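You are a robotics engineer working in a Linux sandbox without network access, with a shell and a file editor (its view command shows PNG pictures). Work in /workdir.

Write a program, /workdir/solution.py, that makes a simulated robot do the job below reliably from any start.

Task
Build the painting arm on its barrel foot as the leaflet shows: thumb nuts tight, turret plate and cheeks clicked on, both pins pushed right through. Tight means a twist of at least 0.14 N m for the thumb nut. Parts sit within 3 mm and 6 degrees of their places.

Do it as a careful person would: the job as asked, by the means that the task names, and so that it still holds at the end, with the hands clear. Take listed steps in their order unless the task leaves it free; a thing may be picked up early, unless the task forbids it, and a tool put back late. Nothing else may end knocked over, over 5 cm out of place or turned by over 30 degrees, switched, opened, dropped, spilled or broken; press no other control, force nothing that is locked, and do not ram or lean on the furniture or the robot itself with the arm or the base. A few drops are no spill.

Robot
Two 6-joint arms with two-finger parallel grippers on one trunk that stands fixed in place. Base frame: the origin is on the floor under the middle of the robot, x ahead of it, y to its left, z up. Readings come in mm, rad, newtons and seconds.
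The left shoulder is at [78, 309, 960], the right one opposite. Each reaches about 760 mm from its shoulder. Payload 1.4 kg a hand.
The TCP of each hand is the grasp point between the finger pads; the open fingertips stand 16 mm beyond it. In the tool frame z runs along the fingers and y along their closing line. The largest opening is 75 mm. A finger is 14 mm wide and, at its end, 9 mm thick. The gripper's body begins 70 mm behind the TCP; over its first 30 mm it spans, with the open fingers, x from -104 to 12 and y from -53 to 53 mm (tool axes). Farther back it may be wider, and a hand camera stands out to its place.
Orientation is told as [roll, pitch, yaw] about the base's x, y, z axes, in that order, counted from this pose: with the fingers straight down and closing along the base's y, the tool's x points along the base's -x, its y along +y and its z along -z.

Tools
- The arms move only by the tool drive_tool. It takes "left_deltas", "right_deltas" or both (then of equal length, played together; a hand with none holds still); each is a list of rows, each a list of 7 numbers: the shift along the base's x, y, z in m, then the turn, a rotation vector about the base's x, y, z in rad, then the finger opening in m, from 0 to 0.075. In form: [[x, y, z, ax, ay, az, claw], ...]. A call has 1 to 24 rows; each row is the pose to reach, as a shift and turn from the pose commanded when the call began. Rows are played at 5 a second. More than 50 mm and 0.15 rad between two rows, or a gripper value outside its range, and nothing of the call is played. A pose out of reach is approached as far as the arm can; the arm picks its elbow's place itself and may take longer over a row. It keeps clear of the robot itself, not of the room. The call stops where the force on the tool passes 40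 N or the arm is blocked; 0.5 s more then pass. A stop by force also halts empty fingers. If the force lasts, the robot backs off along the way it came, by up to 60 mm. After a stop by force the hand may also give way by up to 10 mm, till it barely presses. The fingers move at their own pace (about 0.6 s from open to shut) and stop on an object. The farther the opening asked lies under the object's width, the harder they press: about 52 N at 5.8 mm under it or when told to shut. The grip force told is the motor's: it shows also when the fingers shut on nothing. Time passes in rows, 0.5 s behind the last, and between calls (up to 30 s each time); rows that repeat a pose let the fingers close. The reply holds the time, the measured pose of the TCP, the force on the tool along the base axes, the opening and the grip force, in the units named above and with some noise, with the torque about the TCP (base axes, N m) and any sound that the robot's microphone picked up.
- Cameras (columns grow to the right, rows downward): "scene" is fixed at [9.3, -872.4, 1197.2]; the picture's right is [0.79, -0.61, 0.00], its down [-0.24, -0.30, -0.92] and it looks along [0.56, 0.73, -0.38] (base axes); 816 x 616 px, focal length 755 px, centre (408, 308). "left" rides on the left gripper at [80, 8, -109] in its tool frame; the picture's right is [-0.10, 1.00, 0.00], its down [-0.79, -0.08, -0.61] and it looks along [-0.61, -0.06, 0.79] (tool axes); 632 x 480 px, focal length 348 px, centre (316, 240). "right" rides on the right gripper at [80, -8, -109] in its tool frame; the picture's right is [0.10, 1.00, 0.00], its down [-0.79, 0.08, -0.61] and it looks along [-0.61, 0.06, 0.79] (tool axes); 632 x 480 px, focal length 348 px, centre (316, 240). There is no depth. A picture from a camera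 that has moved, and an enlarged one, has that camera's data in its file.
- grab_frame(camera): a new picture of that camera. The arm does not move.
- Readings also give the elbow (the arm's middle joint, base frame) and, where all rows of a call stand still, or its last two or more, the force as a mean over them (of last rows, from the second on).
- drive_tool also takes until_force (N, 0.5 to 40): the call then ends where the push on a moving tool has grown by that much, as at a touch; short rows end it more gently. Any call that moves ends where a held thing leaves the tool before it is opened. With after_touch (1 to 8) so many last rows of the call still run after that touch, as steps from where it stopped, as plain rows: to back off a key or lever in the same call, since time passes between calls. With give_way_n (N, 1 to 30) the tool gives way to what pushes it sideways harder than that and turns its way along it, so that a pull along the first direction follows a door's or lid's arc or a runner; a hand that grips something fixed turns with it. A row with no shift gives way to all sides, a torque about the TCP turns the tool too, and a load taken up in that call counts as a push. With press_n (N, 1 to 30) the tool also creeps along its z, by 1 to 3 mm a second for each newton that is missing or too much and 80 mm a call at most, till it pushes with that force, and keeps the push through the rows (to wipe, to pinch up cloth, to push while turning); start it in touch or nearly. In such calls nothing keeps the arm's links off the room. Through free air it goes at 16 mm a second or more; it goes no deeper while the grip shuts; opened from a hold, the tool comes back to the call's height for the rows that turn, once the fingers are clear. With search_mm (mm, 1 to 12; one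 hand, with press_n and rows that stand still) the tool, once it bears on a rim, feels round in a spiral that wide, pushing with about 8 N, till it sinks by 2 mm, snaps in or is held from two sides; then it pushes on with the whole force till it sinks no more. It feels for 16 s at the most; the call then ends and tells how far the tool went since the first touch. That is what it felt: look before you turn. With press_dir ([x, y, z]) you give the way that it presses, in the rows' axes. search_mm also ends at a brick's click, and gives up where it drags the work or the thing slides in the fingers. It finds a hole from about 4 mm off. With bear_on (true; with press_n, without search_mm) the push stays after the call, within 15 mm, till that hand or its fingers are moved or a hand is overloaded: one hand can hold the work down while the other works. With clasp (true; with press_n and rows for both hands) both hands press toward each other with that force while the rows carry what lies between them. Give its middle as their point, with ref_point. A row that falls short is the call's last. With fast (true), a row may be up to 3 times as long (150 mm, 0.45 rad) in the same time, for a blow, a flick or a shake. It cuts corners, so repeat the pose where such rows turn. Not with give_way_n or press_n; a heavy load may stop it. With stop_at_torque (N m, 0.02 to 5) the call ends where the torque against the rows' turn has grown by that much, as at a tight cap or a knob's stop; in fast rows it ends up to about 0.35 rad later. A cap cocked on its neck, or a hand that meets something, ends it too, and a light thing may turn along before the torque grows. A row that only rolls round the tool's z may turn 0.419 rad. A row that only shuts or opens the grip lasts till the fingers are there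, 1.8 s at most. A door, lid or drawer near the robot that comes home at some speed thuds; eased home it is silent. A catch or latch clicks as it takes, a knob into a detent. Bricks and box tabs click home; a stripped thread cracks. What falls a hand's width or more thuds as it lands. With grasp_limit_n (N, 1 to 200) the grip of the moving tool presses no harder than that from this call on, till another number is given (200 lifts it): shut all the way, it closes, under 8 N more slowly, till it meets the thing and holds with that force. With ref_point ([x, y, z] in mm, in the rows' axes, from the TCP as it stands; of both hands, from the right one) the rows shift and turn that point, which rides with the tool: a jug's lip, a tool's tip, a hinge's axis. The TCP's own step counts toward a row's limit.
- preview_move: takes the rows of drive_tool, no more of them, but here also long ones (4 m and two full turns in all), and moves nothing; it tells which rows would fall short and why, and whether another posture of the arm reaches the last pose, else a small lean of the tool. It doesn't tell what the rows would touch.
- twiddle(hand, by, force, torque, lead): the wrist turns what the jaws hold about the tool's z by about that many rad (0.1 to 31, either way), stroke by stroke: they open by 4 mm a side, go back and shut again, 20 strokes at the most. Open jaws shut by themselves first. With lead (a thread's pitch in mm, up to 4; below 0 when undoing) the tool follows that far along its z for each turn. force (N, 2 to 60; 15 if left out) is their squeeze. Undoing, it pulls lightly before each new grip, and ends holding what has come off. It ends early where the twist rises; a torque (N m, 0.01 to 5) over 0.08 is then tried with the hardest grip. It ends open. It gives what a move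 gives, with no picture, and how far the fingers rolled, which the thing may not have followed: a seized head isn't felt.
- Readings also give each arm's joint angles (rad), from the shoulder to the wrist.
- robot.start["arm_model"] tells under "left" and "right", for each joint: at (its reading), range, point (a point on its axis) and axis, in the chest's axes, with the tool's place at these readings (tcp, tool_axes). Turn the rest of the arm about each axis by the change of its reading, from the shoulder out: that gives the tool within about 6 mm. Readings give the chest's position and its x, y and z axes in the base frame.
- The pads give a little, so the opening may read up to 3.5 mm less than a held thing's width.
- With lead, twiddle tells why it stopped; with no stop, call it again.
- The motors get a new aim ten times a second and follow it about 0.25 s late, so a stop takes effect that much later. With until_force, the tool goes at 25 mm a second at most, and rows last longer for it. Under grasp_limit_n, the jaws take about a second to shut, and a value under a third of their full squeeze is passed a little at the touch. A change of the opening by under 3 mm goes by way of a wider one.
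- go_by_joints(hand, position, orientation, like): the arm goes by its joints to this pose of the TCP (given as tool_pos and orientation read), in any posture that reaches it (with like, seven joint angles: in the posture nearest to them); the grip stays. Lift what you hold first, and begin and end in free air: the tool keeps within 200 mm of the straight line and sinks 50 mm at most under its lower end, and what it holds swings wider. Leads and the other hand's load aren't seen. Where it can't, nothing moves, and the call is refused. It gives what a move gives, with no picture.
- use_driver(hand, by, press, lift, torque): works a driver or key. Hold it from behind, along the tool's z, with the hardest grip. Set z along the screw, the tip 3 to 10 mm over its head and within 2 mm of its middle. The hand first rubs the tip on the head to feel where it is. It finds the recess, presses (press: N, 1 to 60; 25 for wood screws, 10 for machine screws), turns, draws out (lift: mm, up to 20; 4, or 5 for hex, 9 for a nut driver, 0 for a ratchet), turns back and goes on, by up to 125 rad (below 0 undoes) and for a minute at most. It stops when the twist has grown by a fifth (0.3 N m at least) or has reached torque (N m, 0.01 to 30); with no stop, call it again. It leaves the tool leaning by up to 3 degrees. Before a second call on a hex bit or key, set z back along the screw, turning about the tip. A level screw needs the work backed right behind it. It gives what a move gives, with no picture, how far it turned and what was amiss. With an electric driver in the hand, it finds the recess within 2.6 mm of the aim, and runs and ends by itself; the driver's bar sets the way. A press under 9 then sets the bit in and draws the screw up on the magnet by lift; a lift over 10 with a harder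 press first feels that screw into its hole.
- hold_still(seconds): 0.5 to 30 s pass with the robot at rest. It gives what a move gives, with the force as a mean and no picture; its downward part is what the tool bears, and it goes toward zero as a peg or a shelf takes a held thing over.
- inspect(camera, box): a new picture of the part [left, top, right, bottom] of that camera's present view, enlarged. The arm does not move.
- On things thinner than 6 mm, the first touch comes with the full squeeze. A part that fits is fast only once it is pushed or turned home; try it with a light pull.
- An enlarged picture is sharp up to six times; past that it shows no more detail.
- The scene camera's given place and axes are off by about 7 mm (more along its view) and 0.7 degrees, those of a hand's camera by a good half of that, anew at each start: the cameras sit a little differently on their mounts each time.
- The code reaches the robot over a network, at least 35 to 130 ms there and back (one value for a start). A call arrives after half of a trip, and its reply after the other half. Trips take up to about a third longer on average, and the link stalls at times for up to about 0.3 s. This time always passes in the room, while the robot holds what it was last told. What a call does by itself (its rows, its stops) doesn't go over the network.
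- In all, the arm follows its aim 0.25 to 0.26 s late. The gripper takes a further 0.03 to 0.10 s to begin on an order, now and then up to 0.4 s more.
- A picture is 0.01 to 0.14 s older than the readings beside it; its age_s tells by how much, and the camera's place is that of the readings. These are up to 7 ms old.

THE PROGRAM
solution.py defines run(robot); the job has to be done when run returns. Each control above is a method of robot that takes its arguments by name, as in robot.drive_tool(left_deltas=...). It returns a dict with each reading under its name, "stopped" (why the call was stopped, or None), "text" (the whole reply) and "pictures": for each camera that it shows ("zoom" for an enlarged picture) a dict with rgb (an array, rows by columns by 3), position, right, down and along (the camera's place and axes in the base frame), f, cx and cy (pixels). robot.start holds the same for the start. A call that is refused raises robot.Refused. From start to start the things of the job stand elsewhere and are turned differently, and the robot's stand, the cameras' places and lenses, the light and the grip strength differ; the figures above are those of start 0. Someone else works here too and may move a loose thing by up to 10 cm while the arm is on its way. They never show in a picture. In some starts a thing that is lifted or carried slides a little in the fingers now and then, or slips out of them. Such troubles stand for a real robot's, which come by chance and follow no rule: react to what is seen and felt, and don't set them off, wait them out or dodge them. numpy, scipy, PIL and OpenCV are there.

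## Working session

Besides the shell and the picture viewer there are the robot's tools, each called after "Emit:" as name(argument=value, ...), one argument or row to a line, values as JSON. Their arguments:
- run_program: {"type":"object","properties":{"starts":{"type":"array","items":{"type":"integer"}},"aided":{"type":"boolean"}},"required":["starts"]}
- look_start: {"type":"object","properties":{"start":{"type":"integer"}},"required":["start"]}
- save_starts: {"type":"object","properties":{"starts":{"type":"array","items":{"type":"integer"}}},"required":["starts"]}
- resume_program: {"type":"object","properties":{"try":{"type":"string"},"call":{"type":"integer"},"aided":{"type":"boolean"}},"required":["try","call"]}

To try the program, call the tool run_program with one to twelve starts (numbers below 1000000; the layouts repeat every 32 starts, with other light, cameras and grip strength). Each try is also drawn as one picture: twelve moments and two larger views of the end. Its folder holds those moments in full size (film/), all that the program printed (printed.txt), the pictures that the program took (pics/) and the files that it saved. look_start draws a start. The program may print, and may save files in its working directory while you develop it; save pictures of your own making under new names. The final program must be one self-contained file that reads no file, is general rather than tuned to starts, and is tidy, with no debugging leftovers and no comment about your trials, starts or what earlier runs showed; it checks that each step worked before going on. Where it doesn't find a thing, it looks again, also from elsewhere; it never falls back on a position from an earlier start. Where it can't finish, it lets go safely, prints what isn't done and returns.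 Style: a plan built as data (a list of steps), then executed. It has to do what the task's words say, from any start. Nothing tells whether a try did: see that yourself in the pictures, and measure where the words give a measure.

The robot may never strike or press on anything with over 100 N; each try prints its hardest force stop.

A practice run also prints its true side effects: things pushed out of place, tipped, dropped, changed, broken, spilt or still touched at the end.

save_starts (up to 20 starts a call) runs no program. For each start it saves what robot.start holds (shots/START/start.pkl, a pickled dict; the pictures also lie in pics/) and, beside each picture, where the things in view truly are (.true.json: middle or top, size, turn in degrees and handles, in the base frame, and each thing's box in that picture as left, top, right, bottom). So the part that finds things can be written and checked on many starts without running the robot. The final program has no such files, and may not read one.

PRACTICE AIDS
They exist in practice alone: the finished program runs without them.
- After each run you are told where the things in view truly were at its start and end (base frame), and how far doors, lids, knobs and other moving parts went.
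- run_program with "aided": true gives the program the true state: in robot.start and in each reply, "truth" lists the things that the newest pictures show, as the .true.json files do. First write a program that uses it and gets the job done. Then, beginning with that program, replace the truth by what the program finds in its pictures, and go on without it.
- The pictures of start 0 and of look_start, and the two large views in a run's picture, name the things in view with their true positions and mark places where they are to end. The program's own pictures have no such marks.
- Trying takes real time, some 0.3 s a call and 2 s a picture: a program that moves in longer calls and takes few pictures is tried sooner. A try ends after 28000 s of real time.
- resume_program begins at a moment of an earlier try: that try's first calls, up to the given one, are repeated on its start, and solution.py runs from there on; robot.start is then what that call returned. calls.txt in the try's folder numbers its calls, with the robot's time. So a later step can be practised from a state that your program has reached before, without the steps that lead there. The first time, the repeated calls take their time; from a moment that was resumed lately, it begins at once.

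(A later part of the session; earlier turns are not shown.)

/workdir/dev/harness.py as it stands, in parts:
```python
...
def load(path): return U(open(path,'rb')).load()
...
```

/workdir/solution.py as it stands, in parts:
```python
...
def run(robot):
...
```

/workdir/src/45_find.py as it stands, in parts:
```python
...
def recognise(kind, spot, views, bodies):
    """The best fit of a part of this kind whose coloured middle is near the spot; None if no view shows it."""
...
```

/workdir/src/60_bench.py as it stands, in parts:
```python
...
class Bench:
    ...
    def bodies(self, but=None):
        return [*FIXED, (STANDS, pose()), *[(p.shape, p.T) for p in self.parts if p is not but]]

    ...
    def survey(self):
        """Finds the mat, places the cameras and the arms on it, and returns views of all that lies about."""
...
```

View /workdir/view/a.png

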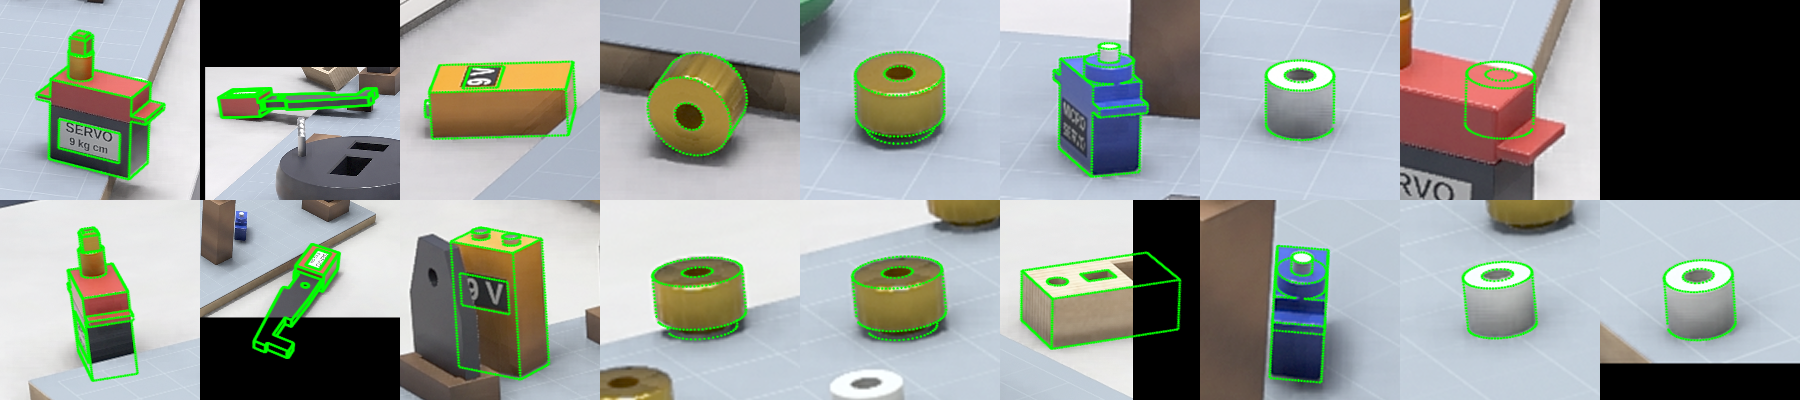

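```bash
cd /workdir; cat > /tmp/t.py <<'E'
import sys;sys.path.insert(0,'dev')
from harness import *
import cProfile,pstats
b,V=load('runs/009_start3/survey.pkl');b.parts=b.parts[:9]
def f():
    for k,c in((BLOCK,(151,-364,5)),(NUT,(-70,335,-3)),(SERVO,(-174,73,31))): print(recognise(k,vec(*c),V,b.bodies()).score)
f();cProfile.run('f()','/tmp/p');pstats.Stats('/tmp/p').sort_stats('cumtime').print_stats(16)
E
python /tmp/t.py | cut -c1-130 | grep -v '^$'
```

```text
0.46615936174251354
0.4063976226572888
0.4270856283358144
0.4661285344766505
0.40653765402844455
0.4271008342702358
Mon Dec 21 09:21:38 2026    /tmp/p
         2404279 function calls (2398663 primitive calls) in 16.313 seconds
   Ordered by: cumulative time
   List reduced from 248 to 16 due to restriction <16>
   ncalls  tottime  percall  cumtime  percall filename:lineno(function)
        1    0.000    0.000   16.313   16.313 {built-in method builtins.exec}
        1    0.000    0.000   16.313   16.313 <string>:1(<module>)
        1    0.000    0.000   16.313   16.313 /tmp/t.py:5(f)
        3    0.010    0.003   16.312    5.437 /workdir/src/45_find.py:95(recognise)
       90    0.002    0.000   14.576    0.162 /workdir/src/45_find.py:117(judged)
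       90    0.001    0.000   14.482    0.161 /workdir/src/30_vision.py:211(fit_shape)
       90    0.229    0.003   14.482    0.161 /workdir/src/30_vision.py:185(fit_pose)
      270    0.025    0.000   11.967    0.044 /workdir/src/30_vision.py:212(make_probes)
      990    0.278    0.000    9.547    0.010 /workdir/src/30_vision.py:83(outline)
     2993    2.049    0.001    8.733    0.003 /workdir/src/10_shapes.py:125(hidden_by)
    26770    1.790    0.000    3.611    0.000 /workdir/src/10_shapes.py:57(hides)
29148/23532    0.020    0.000    3.492    0.000 {built-in method builtins.max}
       21    0.000    0.000    3.476    0.166 /workdir/src/45_find.py:113(<genexpr>)
      990    0.504    0.001    2.395    0.002 /workdir/src/30_vision.py:104(__init__)
   166585    1.940    0.000    1.940    0.000 {method 'reduce' of 'numpy.ufunc' objects}
      180    0.138    0.001    1.690    0.009 /workdir/src/30_vision.py:165(search)
```

```bash
cd /workdir; ls; wc -l src/*.py dev/*.py
```

```text
dev
pics
runs
shots
solution.py
src
start0
view
   104 src/00_geom.py
   140 src/10_shapes.py
   169 src/20_kit.py
   179 src/25_arm.py
   218 src/30_vision.py
   126 src/35_locate.py
   104 src/40_room.py
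   125 src/45_find.py
   116 src/50_grasp.py
    43 src/55_plan.py
   220 src/60_bench.py
    72 dev/cad.py
    19 dev/cam.py
    36 dev/err.py
    60 dev/fitcad.py
    52 dev/fitfinger.py
    35 dev/g1.py
    65 dev/g2.py
    19 dev/g3.py
    71 dev/harness.py
    25 dev/hb.py
    31 dev/kin.py
    30 dev/lib.py
    13 dev/loc0.py
    19 dev/loc1.py
    24 dev/loc2.py
    23 dev/mock.py
    19 dev/ortho.py
    11 dev/sheet.py
    15 dev/show.py
    12 dev/t_col.py
     8 dev/t_droop.py
    15 dev/t_find.py
    20 dev/t_kal.py
     8 dev/t_mat.py
    30 dev/t_plan.py
     7 dev/truth.py
  2283 total
```

```bash
cd /workdir; cat src/00_geom.py src/10_shapes.py
```

```text
import functools
import itertools
from dataclasses import dataclass, field

import cv2
import numpy as np
from scipy import ndimage
from scipy.linalg import block_diag
from scipy.spatial import ConvexHull
from scipy.spatial.transform import Rotation

# ---------------------------------------------------------------- poses (mm, rad)

EX, EY, EZ = np.eye(3)
DEG = np.pi / 180
norm = np.linalg.norm


def vec(*values):
    return np.array(values, float)


def unit(v):
    return np.asarray(v, float) / np.maximum(norm(v, axis=-1, keepdims=True), 1e-9)


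def rot(v):
    return cv2.Rodrigues(np.asarray(v, float))[0]


def rotvec(R):
    return Rotation.from_matrix(R).as_rotvec()


def rx(a):
    c, s = np.cos(a), np.sin(a)
    return np.array([[1, 0, 0], [0, c, -s], [0, s, c]])


def ry(a):
    c, s = np.cos(a), np.sin(a)
    return np.array([[c, 0, s], [0, 1, 0], [-s, 0, c]])


def rz(a):
    c, s = np.cos(a), np.sin(a)
    return np.array([[c, -s, 0], [s, c, 0], [0, 0, 1]])


def pose(p=(0, 0, 0), R=None):
    T = np.eye(4)
    T[:3, 3] = p
    if R is not None:
        T[:3, :3] = R
    return T


def inv(T):
    return pose(-T[:3, :3].T @ T[:3, 3], T[:3, :3].T)


def put(T, points):
    return np.asarray(points, float) @ T[:3, :3].T + T[:3, 3]


def shifted(T, shift):
    T = T.copy()
    T[..., :3, 3] += shift
    return T


def backed(T, distance):
    """Tool poses drawn back along their fingers."""
    return shifted(T, -distance * T[..., :3, 2])


def nudged(T, step, pivot=None):
    """T turned by step[3:] about the pivot (its own origin if none), then shifted by step[:3]."""
    pivot = T[:3, 3] if pivot is None else pivot
    R = rot(step[3:])
    return pose(pivot + R @ (T[:3, 3] - pivot) + step[:3], R @ T[:3, :3])


def gap(A, B):
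    """The shift and turn that lead from pose A to pose B."""
    return np.r_[B[:3, 3] - A[:3, 3], rotvec(B[:3, :3] @ A[:3, :3].T)]


def angle(a, b):
    return np.arccos(np.clip(unit(a) @ unit(b), -1, 1))


def aligning(a, b):
    """The least turn that brings direction a onto direction b."""
    return rot(unit(np.cross(a, b)) * angle(a, b))


def spread(shift, turn, R=None):
    """Covariance of a pose from its deviations in mm and degrees, along the axes R."""
    C = np.diag(np.r_[np.broadcast_to(shift, 3), np.broadcast_to(turn, 3) * DEG] ** 2)
    A = np.kron(np.eye(2), np.eye(3) if R is None else R)
    return A @ C @ A.T


# ---------------------------------------------------------------- shapes

def rect(u0, u1, v0, v1):
    return [(u0, v0), (u1, v0), (u1, v1), (u0, v1)]


def circle(u, v, r, n=24, phase=0.0):
    a = phase + np.arange(n) * 2 * np.pi / n
    r = r * 2 / (1 + np.cos(np.pi / n)) if n > 16 else r
    return np.c_[u + r * np.cos(a), v + r * np.sin(a)]


def layer(outline, at, axis=2):
    """A flat outline set across the given axis."""
    return np.insert(np.asarray(outline, float), axis, at, axis=1)


def prism(outline, lo, hi, axis=2):
    return np.r_[layer(outline, lo, axis), layer(outline, hi, axis)]


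def box(x0, x1, y0, y1, z0, z1):
    return prism(rect(x0, x1, y0, y1), z0, z1)


def turned(u, v, profile, axis=2, n=24):
    """A round body from (radius, height) pairs."""
    return np.vstack([layer(circle(u, v, r, n), at, axis) for r, at in profile])


def mark(outline, at, axis=2, side=1, weight=1.0):
    """A line on a flat face: the rim of a hole or a label."""
    return layer(outline, at, axis), side * np.eye(3)[axis], weight


class Solid:
    """A convex body."""

    def __init__(self, points):
        hull = ConvexHull(points)
        self.corners = points[hull.vertices]
        planes = hull.equations[np.unique(hull.equations.round(4) + 0.0, axis=0, return_index=True)[1]]
        self.normals, self.offsets = planes[:, :3], planes[:, 3]
        self.centre = (points.min(0) + points.max(0)) / 2
        self.radius = norm(points - self.centre, axis=1).max()
        self.edges = []
        for i, neighbours in enumerate(hull.neighbors):
            for k, j in enumerate(neighbours):
                n1, n2 = hull.equations[i, :3], hull.equations[j, :3]
                if i < j and n1 @ n2 < 0.99995:
                    self.edges.append((*points[np.delete(hull.simplices[i], k)], n1, n2))

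    def distance(self, points):
        """How far the points lie outside, at least (negative inside)."""
        return (points @ self.normals.T + self.offsets).max(-1)

    def hides(self, eye, points, swell):
        """Which of the lines of sight from the eye to the points pass through it."""
        rays = points - eye
        along = np.clip(rays @ (self.centre - eye) / (rays * rays).sum(1), 0, 1)
        hidden = norm(eye + along[:, None] * rays - self.centre, axis=1) < self.radius + max(swell, 0)
        if hidden.any():
            rate = rays[hidden] @ self.normals.T
            rate[np.abs(rate) < 1e-9] = 1e-9
            t = -(self.normals @ eye + self.offsets - swell) / rate
            enter = np.where(rate < 0, t, 0).max(1).clip(0)
            hidden[hidden] = enter < np.minimum(np.where(rate > 0, t, 1).min(1), 1)
        return hidden


class Shape:
    """Convex bodies and the lines on them, sampled as points along the edges that a camera may see."""

    def __init__(self, bodies, marks=(), step=1.0):
        self.solids = [Solid(np.asarray(b, float)) for b in bodies]
        self.corners = np.vstack([s.corners for s in self.solids])
        self.centre = (self.corners.min(0) + self.corners.max(0)) / 2
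        self.radius = norm(self.corners - self.centre, axis=1).max()
        lines = [(*e, k, 1.0) for k, s in enumerate(self.solids) for e in s.edges]
        lines += [(a, b, n, n, -1, w) for loop, n, w in marks for a, b in zip(loop, np.roll(loop, 1, 0))]
        a, b, n1, n2, owner, weight = (np.array(column) for column in zip(*lines))
        count = np.maximum(np.round(norm(b - a, axis=1) / step), 1).astype(int)
        line = np.repeat(np.arange(len(a)), count)
        share = np.concatenate([(np.arange(n) + 0.5) / n for n in count])
        points = a[line] + share[:, None] * (b - a)[line]
        keep = ~self.seams(points, n1[line], n2[line], owner[line])
        line = line[keep]
        self.points, self.tangents, self.weights = points[keep], unit(b - a)[line], weight[line]
        self.n1, self.n2 = n1[line], n2[line]
        self.smooth = ((n1 * n2).sum(1) > 0.9)[line] & (owner[line] >= 0)
        self.hull = self.corners[ConvexHull(self.corners).vertices]

    def seams(self, points, n1, n2, owner):
        """Which edge points are buried in, or flush with, another of the bodies."""
        def inside(direction):
            found = np.zeros(len(points), bool)
            for k, solid in enumerate(self.solids):
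                found |= (solid.distance(points + 0.2 * direction) < 0) & (owner != k)
            return found

        cos = (n1 * n2).sum(1, keepdims=True)
        t1, t2 = unit(cos * n1 - n2), unit(cos * n2 - n1)
        buried = inside(t1 + 0.4 * n1) & inside(t2 + 0.4 * n2)
        flush = [inside(-t - 0.4 * n) & ~inside(-t + 0.4 * n) for t, n in ((t1, n1), (t2, n2))]
        return (buried | flush[0] | flush[1]) & (owner >= 0)

    def distance(self, points):
        return np.min([solid.distance(points) for solid in self.solids], 0)

    @functools.cache
    def cover(self, step):
        """Points all over its surface, about a step apart."""
        clouds = [self.points]
        for solid in self.solids:
            lows, highs = solid.corners.min(0), solid.corners.max(0)
            ticks = [np.linspace(a, b, int((b - a) / step) + 2) for a, b in zip(lows, highs)]
            lattice = np.stack(np.meshgrid(*ticks), -1).reshape(-1, 3)
            heights = lattice @ solid.normals.T + solid.offsets
            clouds.append(lattice - heights.max(1, keepdims=True) * solid.normals[heights.argmax(1)])
        points = np.vstack(clouds)
        points = points[np.abs(self.distance(points)) < 0.3]
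        return np.r_[self.hull, points[np.unique(np.round(points / step), axis=0, return_index=True)[1]]]


def hidden_by(bodies, eye, points, swell):
    """Which points the (shape, pose) bodies, grown by swell, hide from the eye."""
    hidden = np.zeros(len(points), bool)
    for shape, T in bodies:
        back = inv(T)
        e, p = put(back, eye), put(back, points)
        rays = p - e
        along = np.clip(rays @ (shape.centre - e) / (rays * rays).sum(1), 0, 1)
        near = np.flatnonzero(norm(e + along[:, None] * rays - shape.centre, axis=1) < shape.radius + 3)
        for solid in shape.solids:
            near = near[~hidden[near]]
            if len(near):
                hidden[near] = solid.hides(e, p[near], swell)
    return hidden
```

```bash
cd /workdir; cat src/20_kit.py
```

```text
# ---------------------------------------------------------------- the kit
# Places are in the mat's frame: its origin is on the mat under the barrel's middle, its axes lie as the
# robot's do. Each part's own frame is turned as it is in the finished arm.

RANDOM = np.random.default_rng(0)
MAT_HEIGHT, TABLE = 752.0, -12.0


def mirrored(body, *axes):
    bodies = [np.asarray(body, float)]
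    for axis in axes:
        bodies += [b * np.where(np.arange(b.shape[1]) == axis, -1, 1) for b in bodies]
    return bodies


def through(outline, lo, hi, axis=2):
    return [mark(outline, lo, axis, -1), mark(outline, hi, axis, 1)]


def turns(count, axis=EZ):
    return [pose(R=rot(axis * 2 * np.pi * k / count)) for k in range(count)]


def either_way_up(variants, height):
    return variants + [pose((0, 0, height), rx(np.pi)) @ V for V in variants]


def across(axis, width, *points):
    """Grips as (point between the pads, closing axis, width), the better ones first."""
    return [(vec(*p), axis, width, 0.1 * k) for k, p in enumerate(points)]


class Kind:
    """A sort of part: its shape, colour, grips, and the turns that leave it looking the same."""

    def __init__(self, colour, bodies, marks, grips, variants=None, step=1.0, tinted=slice(None)):
        self.colour, self.grips, self.variants = colour, grips, variants or turns(1)
        self.shape = Shape(bodies, marks, step)
        inside = RANDOM.uniform(self.shape.corners.min(0), self.shape.corners.max(0), (900, 3))
        inside = inside[self.shape.distance(inside) < -0.5][:150]
        in_colour = np.min([solid.distance(inside) for solid in self.shape.solids[tinted]], 0) < 0
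        self.tinted, self.untinted = inside[in_colour], inside[~in_colour]
        self.flips = [nudged(pose(), np.r_[0, 0, 0, np.pi * axis], self.shape.centre) for axis in (0 * EX, EX, EY, EZ)]
        volumes = [ConvexHull(s.corners).volume for s in self.shape.solids]
        self.middle = np.average([s.corners.mean(0) for s in self.shape.solids], 0, volumes)
        self.rests = self.resting_poses()

    def symmetry(self, T):
        """In how many turns about the vertical it looks the same when it lies so."""
        return sum(angle(T[2, :3], T[2, :3] @ V[:3, :3]) < 0.01 for V in self.variants)

    def resting_poses(self):
        """The ways it can lie on a level at z = 0, each with the lean that would tip it."""
        hull, rests, downs = ConvexHull(self.shape.corners), [], []
        for plane in np.unique(hull.equations.round(3) + 0.0, axis=0):
            T = pose(R=aligning(plane[:3], -EZ) if plane[2] < 0.999 else rx(np.pi))
            corners = put(T, self.shape.corners) - put(T, self.middle)
            height = -corners[:, 2].min()
            foot = corners[corners[:, 2] < 0.3 - height, :2]
            lean = np.arctan2(-ConvexHull(foot, qhull_options="QJ").equations[:, 2].max(), height)
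            if lean > 4 * DEG and not any(angle(V[:3, :3] @ plane[:3], d) < 0.14 for d in downs for V in self.variants):
                downs.append(plane[:3])
                rests.append((shifted(T, height * EZ - put(T, self.middle)), lean))
        return rests


def pin(colour, length):
    head = prism(circle(0, 0, 7.55, 8, np.pi / 8), -12, 0, 0)
    shaft = turned(0, 0, [(3, 0), (3, length - 2.4), (1.4, length)], 0)
    grips = across(EY, 14, (-7, 0, 0), (-9, 0, 0))
    return Kind(colour, [head, shaft], [], grips, turns(8, EX), 0.8, slice(1))


def forearm():
    def bar(*outline):
        return prism(outline, -3.85, 3.85, 0)

    bodies = [box(-9.85, 9.85, 16.1, 57.7, -16.7, 11.9), bar(*rect(-12.35, 12.35, -11.8, 10.1)),
              bar((12.35, 10.1), (16.1, 10.1), (16.1, -16.7), (13.4, -16.7), (12.35, -15.7)),
              bar((-12.35, 10.1), (-16.9, 10.1), (-51.9, 8.3), (-51.9, -13.1), (-16.9, -16.7), (-13.4, -16.7),
                  (-12.35, -15.7)),
              bar((-51.9, 2.1), (-93.8, 2.1), (-93.8, -8.7), (-51.9, -13.1)),
              bar((-89.85, 2.1), (-77.95, 2.1), (-77.95, 20.5), (-79, 21.6), (-88.8, 21.6), (-89.85, 20.5))]
    marks = through(circle(0, 0, 3.25), -3.85, 3.85, 0) + through(rect(22, 52.2, -8.9, 5.3), -9.85, 9.85, 0)
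    grips = (across(EX, 20, (0, 26, 3), (0, 37, 0), (0, 48, 0)) + across(EX, 8, (0, -26, 2), (0, -40, 0))
             + across(EZ, 28.6, (0, 26, -2.4), (0, 37, -2.4), (0, 48, -2.4), (3, 30, -2.4), (-3, 30, -2.4))
             + across(EZ, 22, (0, 0, -0.85)))
    return Kind("red", bodies, marks, grips, tinted=slice(1))


SERVO = Kind(
    "red",
    [box(-9.85, 9.85, -9.9, 29.9, 30.4, 39.1), box(-9.85, 9.85, -16.9, 36.9, 28, 30.4),
     box(-9.85, 9.85, -9.9, 29.9, 0, 28), turned(0, 0, [(5.5, 39.1), (5.5, 50.9)]),
     np.r_[box(-3.85, 3.85, -3.85, 3.85, 50.9, 58.2), layer(rect(-2.65, 2.65, -2.65, 2.65), 59.8)]],
    through(rect(-5.2, 24.9, 6.6, 20.9), -9.85, 9.85, 0),
    across(EX, 20, (0, 12, 35), (0, 12, 37), (0, 22, 35), (0, 0, 35), (0, 10, 24)) + across(EY, 40, (0, 10, 18)),
    tinted=slice(2))
BATTERY = Kind(
    "orange", [box(-13, 13, -8.45, 8.45, 0, 45.9), *mirrored(turned(6.4, 0, [(2.95, 45.9), (2.95, 48.3)]), 0)],
    [mark(rect(-10, 10, 23.3, 35), s * 8.45, 1, s, 0.4) for s in (1, -1)],
    across(EX, 26, (0, 0, 36), (0, 0, 40), (0, 0, 28)) + across(EY, 17, (0, 0, 36), (0, 0, 40), (0, 0, 28)),
    turns(2), tinted=slice(1))
SPACER = Kind("white", [turned(0, 0, [(7.45, 0), (7.45, 11.9)])], through(circle(0, 0, 3.35), 0, 11.9),
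              across(EY, 15, (0, 0, 6), (0, 0, 8)), either_way_up(turns(24), 11.9), 0.7)
BRIDGE = Kind(
    "white", [prism(np.vstack(mirrored([(52.95, 11.9), (45, 19.9)], 0, 1)), 0, 4.9)],
    [m for x, r in ((-42, 3.6), (0, 6.4), (42, 3.6)) for m in through(circle(x, 0, r), 0, 4.9)],
    across(EY, 40, *[(s * x, 0, z) for x in (23, 28, 34) for z in (2.5, 5) for s in (1, -1)]),
    either_way_up(turns(2), 4.9))
NUT = Kind("brass", [turned(0, 0, [(9.65, 3), (9.65, 13)]), turned(0, 0, [(7.5, 0), (7.5, 3)])],
           through(circle(0, 0, 3.35), 0, 13), across(EY, 19.5, (0, 0, 8), (0, 0, 10)), turns(24), 0.8)
RING = Kind("green", [turned(0, 0, [(21.9, 0), (21.9, 5.9)], n=32)], through(circle(0, 0, 6.05), 0, 5.9),
            across(EY, 44, (0, 0, 3), (0, 0, 4.5)), either_way_up(turns(24), 5.9))
TURRET = Kind(
    "wood",
    [prism(np.vstack(mirrored([(28.5, -9.7), (24.2, -20.15), (16.1, -28.2), (5.7, -32.5), (28.5, 22.6),
                               (24.2, 33.05), (16.1, 41.15), (5.7, 45.5)], 0)), 0, 9.9)],
    [*through(rect(-4.05, 4.05, -4.05, 4.05), 0, 9.9), mark(rect(-8.4, 8.4, 12.1, 36.9), 9.9, weight=0.5),
     *[mark(slot, 9.9, weight=0.5) for slot in mirrored(rect(11.8, 18.4, 12.1, 36.9), 0)]],
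    across(EX, 57, (0, 19, 6), (0, 21, 6), (0, 19, 9), (0, 6, 6))
    + [(vec(0, 6.5, z), rz(side * a * DEG)[:, 0], 57 + 21 * np.sin(a * DEG), a / 45)
       for a in (22.5, 45) for side in (1, -1) for z in (5, 8)])
CHEEK = Kind(
    "dark", [prism(np.vstack(mirrored([(17.95, 9.9), (17.95, 31.9), (8.9, 53.9)], 0)), -2.9, 2.9, 0),
             box(-2.9, 2.9, -12, 12, 0, 9.9)],
    through(circle(0, 41.8, 3.35), -2.9, 2.9, 0),
    across(EY, 36, (0, 0, 23), (0, 0, 27)) + across(EX, 6, (0, 0, 44), (0, 0, 48)), turns(2))
LINK = Kind(
    "dark", [box(-11.8, 11.8, -11.8, 11.8, 6, 88), box(-8, 8, -11.8, 11.8, 0, 6),
             *mirrored(prism([(4.25, 88), (11.8, 88), (11.8, 114), (5.1, 114), (4.25, 113)], -11.8, 11.8, 1), 0)],
    [m for o in (circle(0, 38.2, 3.25), circle(0, 100.2, 3.25), rect(-7.2, 7.2, 56.8, 83.3))
     for m in through(o, -11.8, 11.8, 0)],
    across(EY, 24, (0, 0, 98), (0, 0, 106), (0, 0, 78)) + across(EX, 24, (0, 0, 98), (0, 0, 106), (0, 0, 78)),
    turns(2))
SHOULDER_PIN, ELBOW_PIN, FOREARM = pin("brass", 44), pin("white", 32), forearm()
BLOCK = Kind(
    "wood", [box(-15.95, 15.95, -26.95, 28.95, 0, 21.8)],
    [mark(rect(-12.1, 12.1, 11.6, 24.5), 21.8), *through(rect(-4.2, 4.2, -6.2, 6.2), 0, 21.8),
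     *through(circle(0, -18, 4.2), 0, 21.8)],
    across(EX, 32, (0, 0, 12), (0, 0, 16), (0, -12, 13), (0, 12, 13), (0, 0, 7))
    + across(EY, 56, (0, 1, 15), (0, 1, 11), (5, 1, 13), (-5, 1, 13), (10, 1, 13), (-10, 1, 13))
    + across(EZ, 22, (0, -9, 11), (8, -9, 11), (-8, -9, 11)))
WRIST_SERVO = Kind(
    "blue", [box(-11.35, 11.35, -6, 6, 0, 22.4), box(-15.8, 15.8, -6, 6, 16, 18.2),
             turned(5.55, 0, [(5.8, 22.4), (5.8, 26.5)]), turned(5.55, 0, [(2.4, 26.5), (2.4, 29.9)])],
    [], across(EY, 12, (1, 0, 20), (1, 0, 22), (0, 0, 14)) + across(EX, 22.7, (0, 0, 9), (0, 0, 6)),
    step=0.7, tinted=slice(3))
BRUSH = Kind("pink", [turned(0, 0, [(6.45, 0), (6.45, 21.9)]), turned(0, 0, [(3.5, 0), (3.5, -60), (1, -68)])], [],
             across(EY, 13, (0, 0, 12), (0, 0, 15)), turns(24), tinted=slice(1))

BARREL = Shape(
    [turned(0, 0, zip((54, 57.4, 59.5, 59, 55.7), np.linspace(6, 46, 5)), n=64),
     *mirrored(turned(42, 0, [(2.95, 46), (2.95, 74.5), (2, 76.2)]), 0), box(-62, 62, -62, 62, 0, 5.9)],
    [mark(rect(-11.55, 11.55, -11.5, 31.5), 46), mark(rect(-14.5, 14.5, -43.4, -23.8), 46)], 1.5)
MAT = Shape(
    [box(-179.8, 119.8, -359.8, 319.8, TABLE, 0), *mirrored(box(46.6, 70.2, 62.3, 70.2, 0, 7.8), 0, 1),
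     *mirrored(box(62.3, 70.2, 46.6, 62.3, 0, 7.8), 0, 1), box(61.6, 98.4, -338.4, -301.6, 0, 19.6),
     box(-91.4, -68.6, -321.4, -298.6, 0, 69.8), box(67.1, 92.9, -159.7, -126.1, 0, 5.6),
     box(67.1, 92.9, -254, -246, 0, 12.3), *[box(x - 9.5, x + 9.5, 261.4, 298.6, 0, 10.5) for x in (-5, 70)]],
    step=2.5)
STANDS = Shape(
    [box(-140, -132, y - 4, y + 4, 0, 8) for y in (-130, -190)]
    + [box(-98, -90, -137, -123, 0, 15), box(-110, -102, -197, -183, 0, 15), box(-65, -5, 115, 135, 0, 8),
       box(-42, -18, 193, 217, 0, 8), box(52, 88, 160, 214, 0, 8)], step=2.5)
CLOTH = Shape([np.r_[layer(rect(160, 420, 280, 580), TABLE), layer(rect(200, 380, 350, 540), 130)]], step=12)
LEAFLET = Shape([prism([(0, TABLE), (105, 250), (260, 250), (260, TABLE)], -520, 280, 1)], step=50)
```

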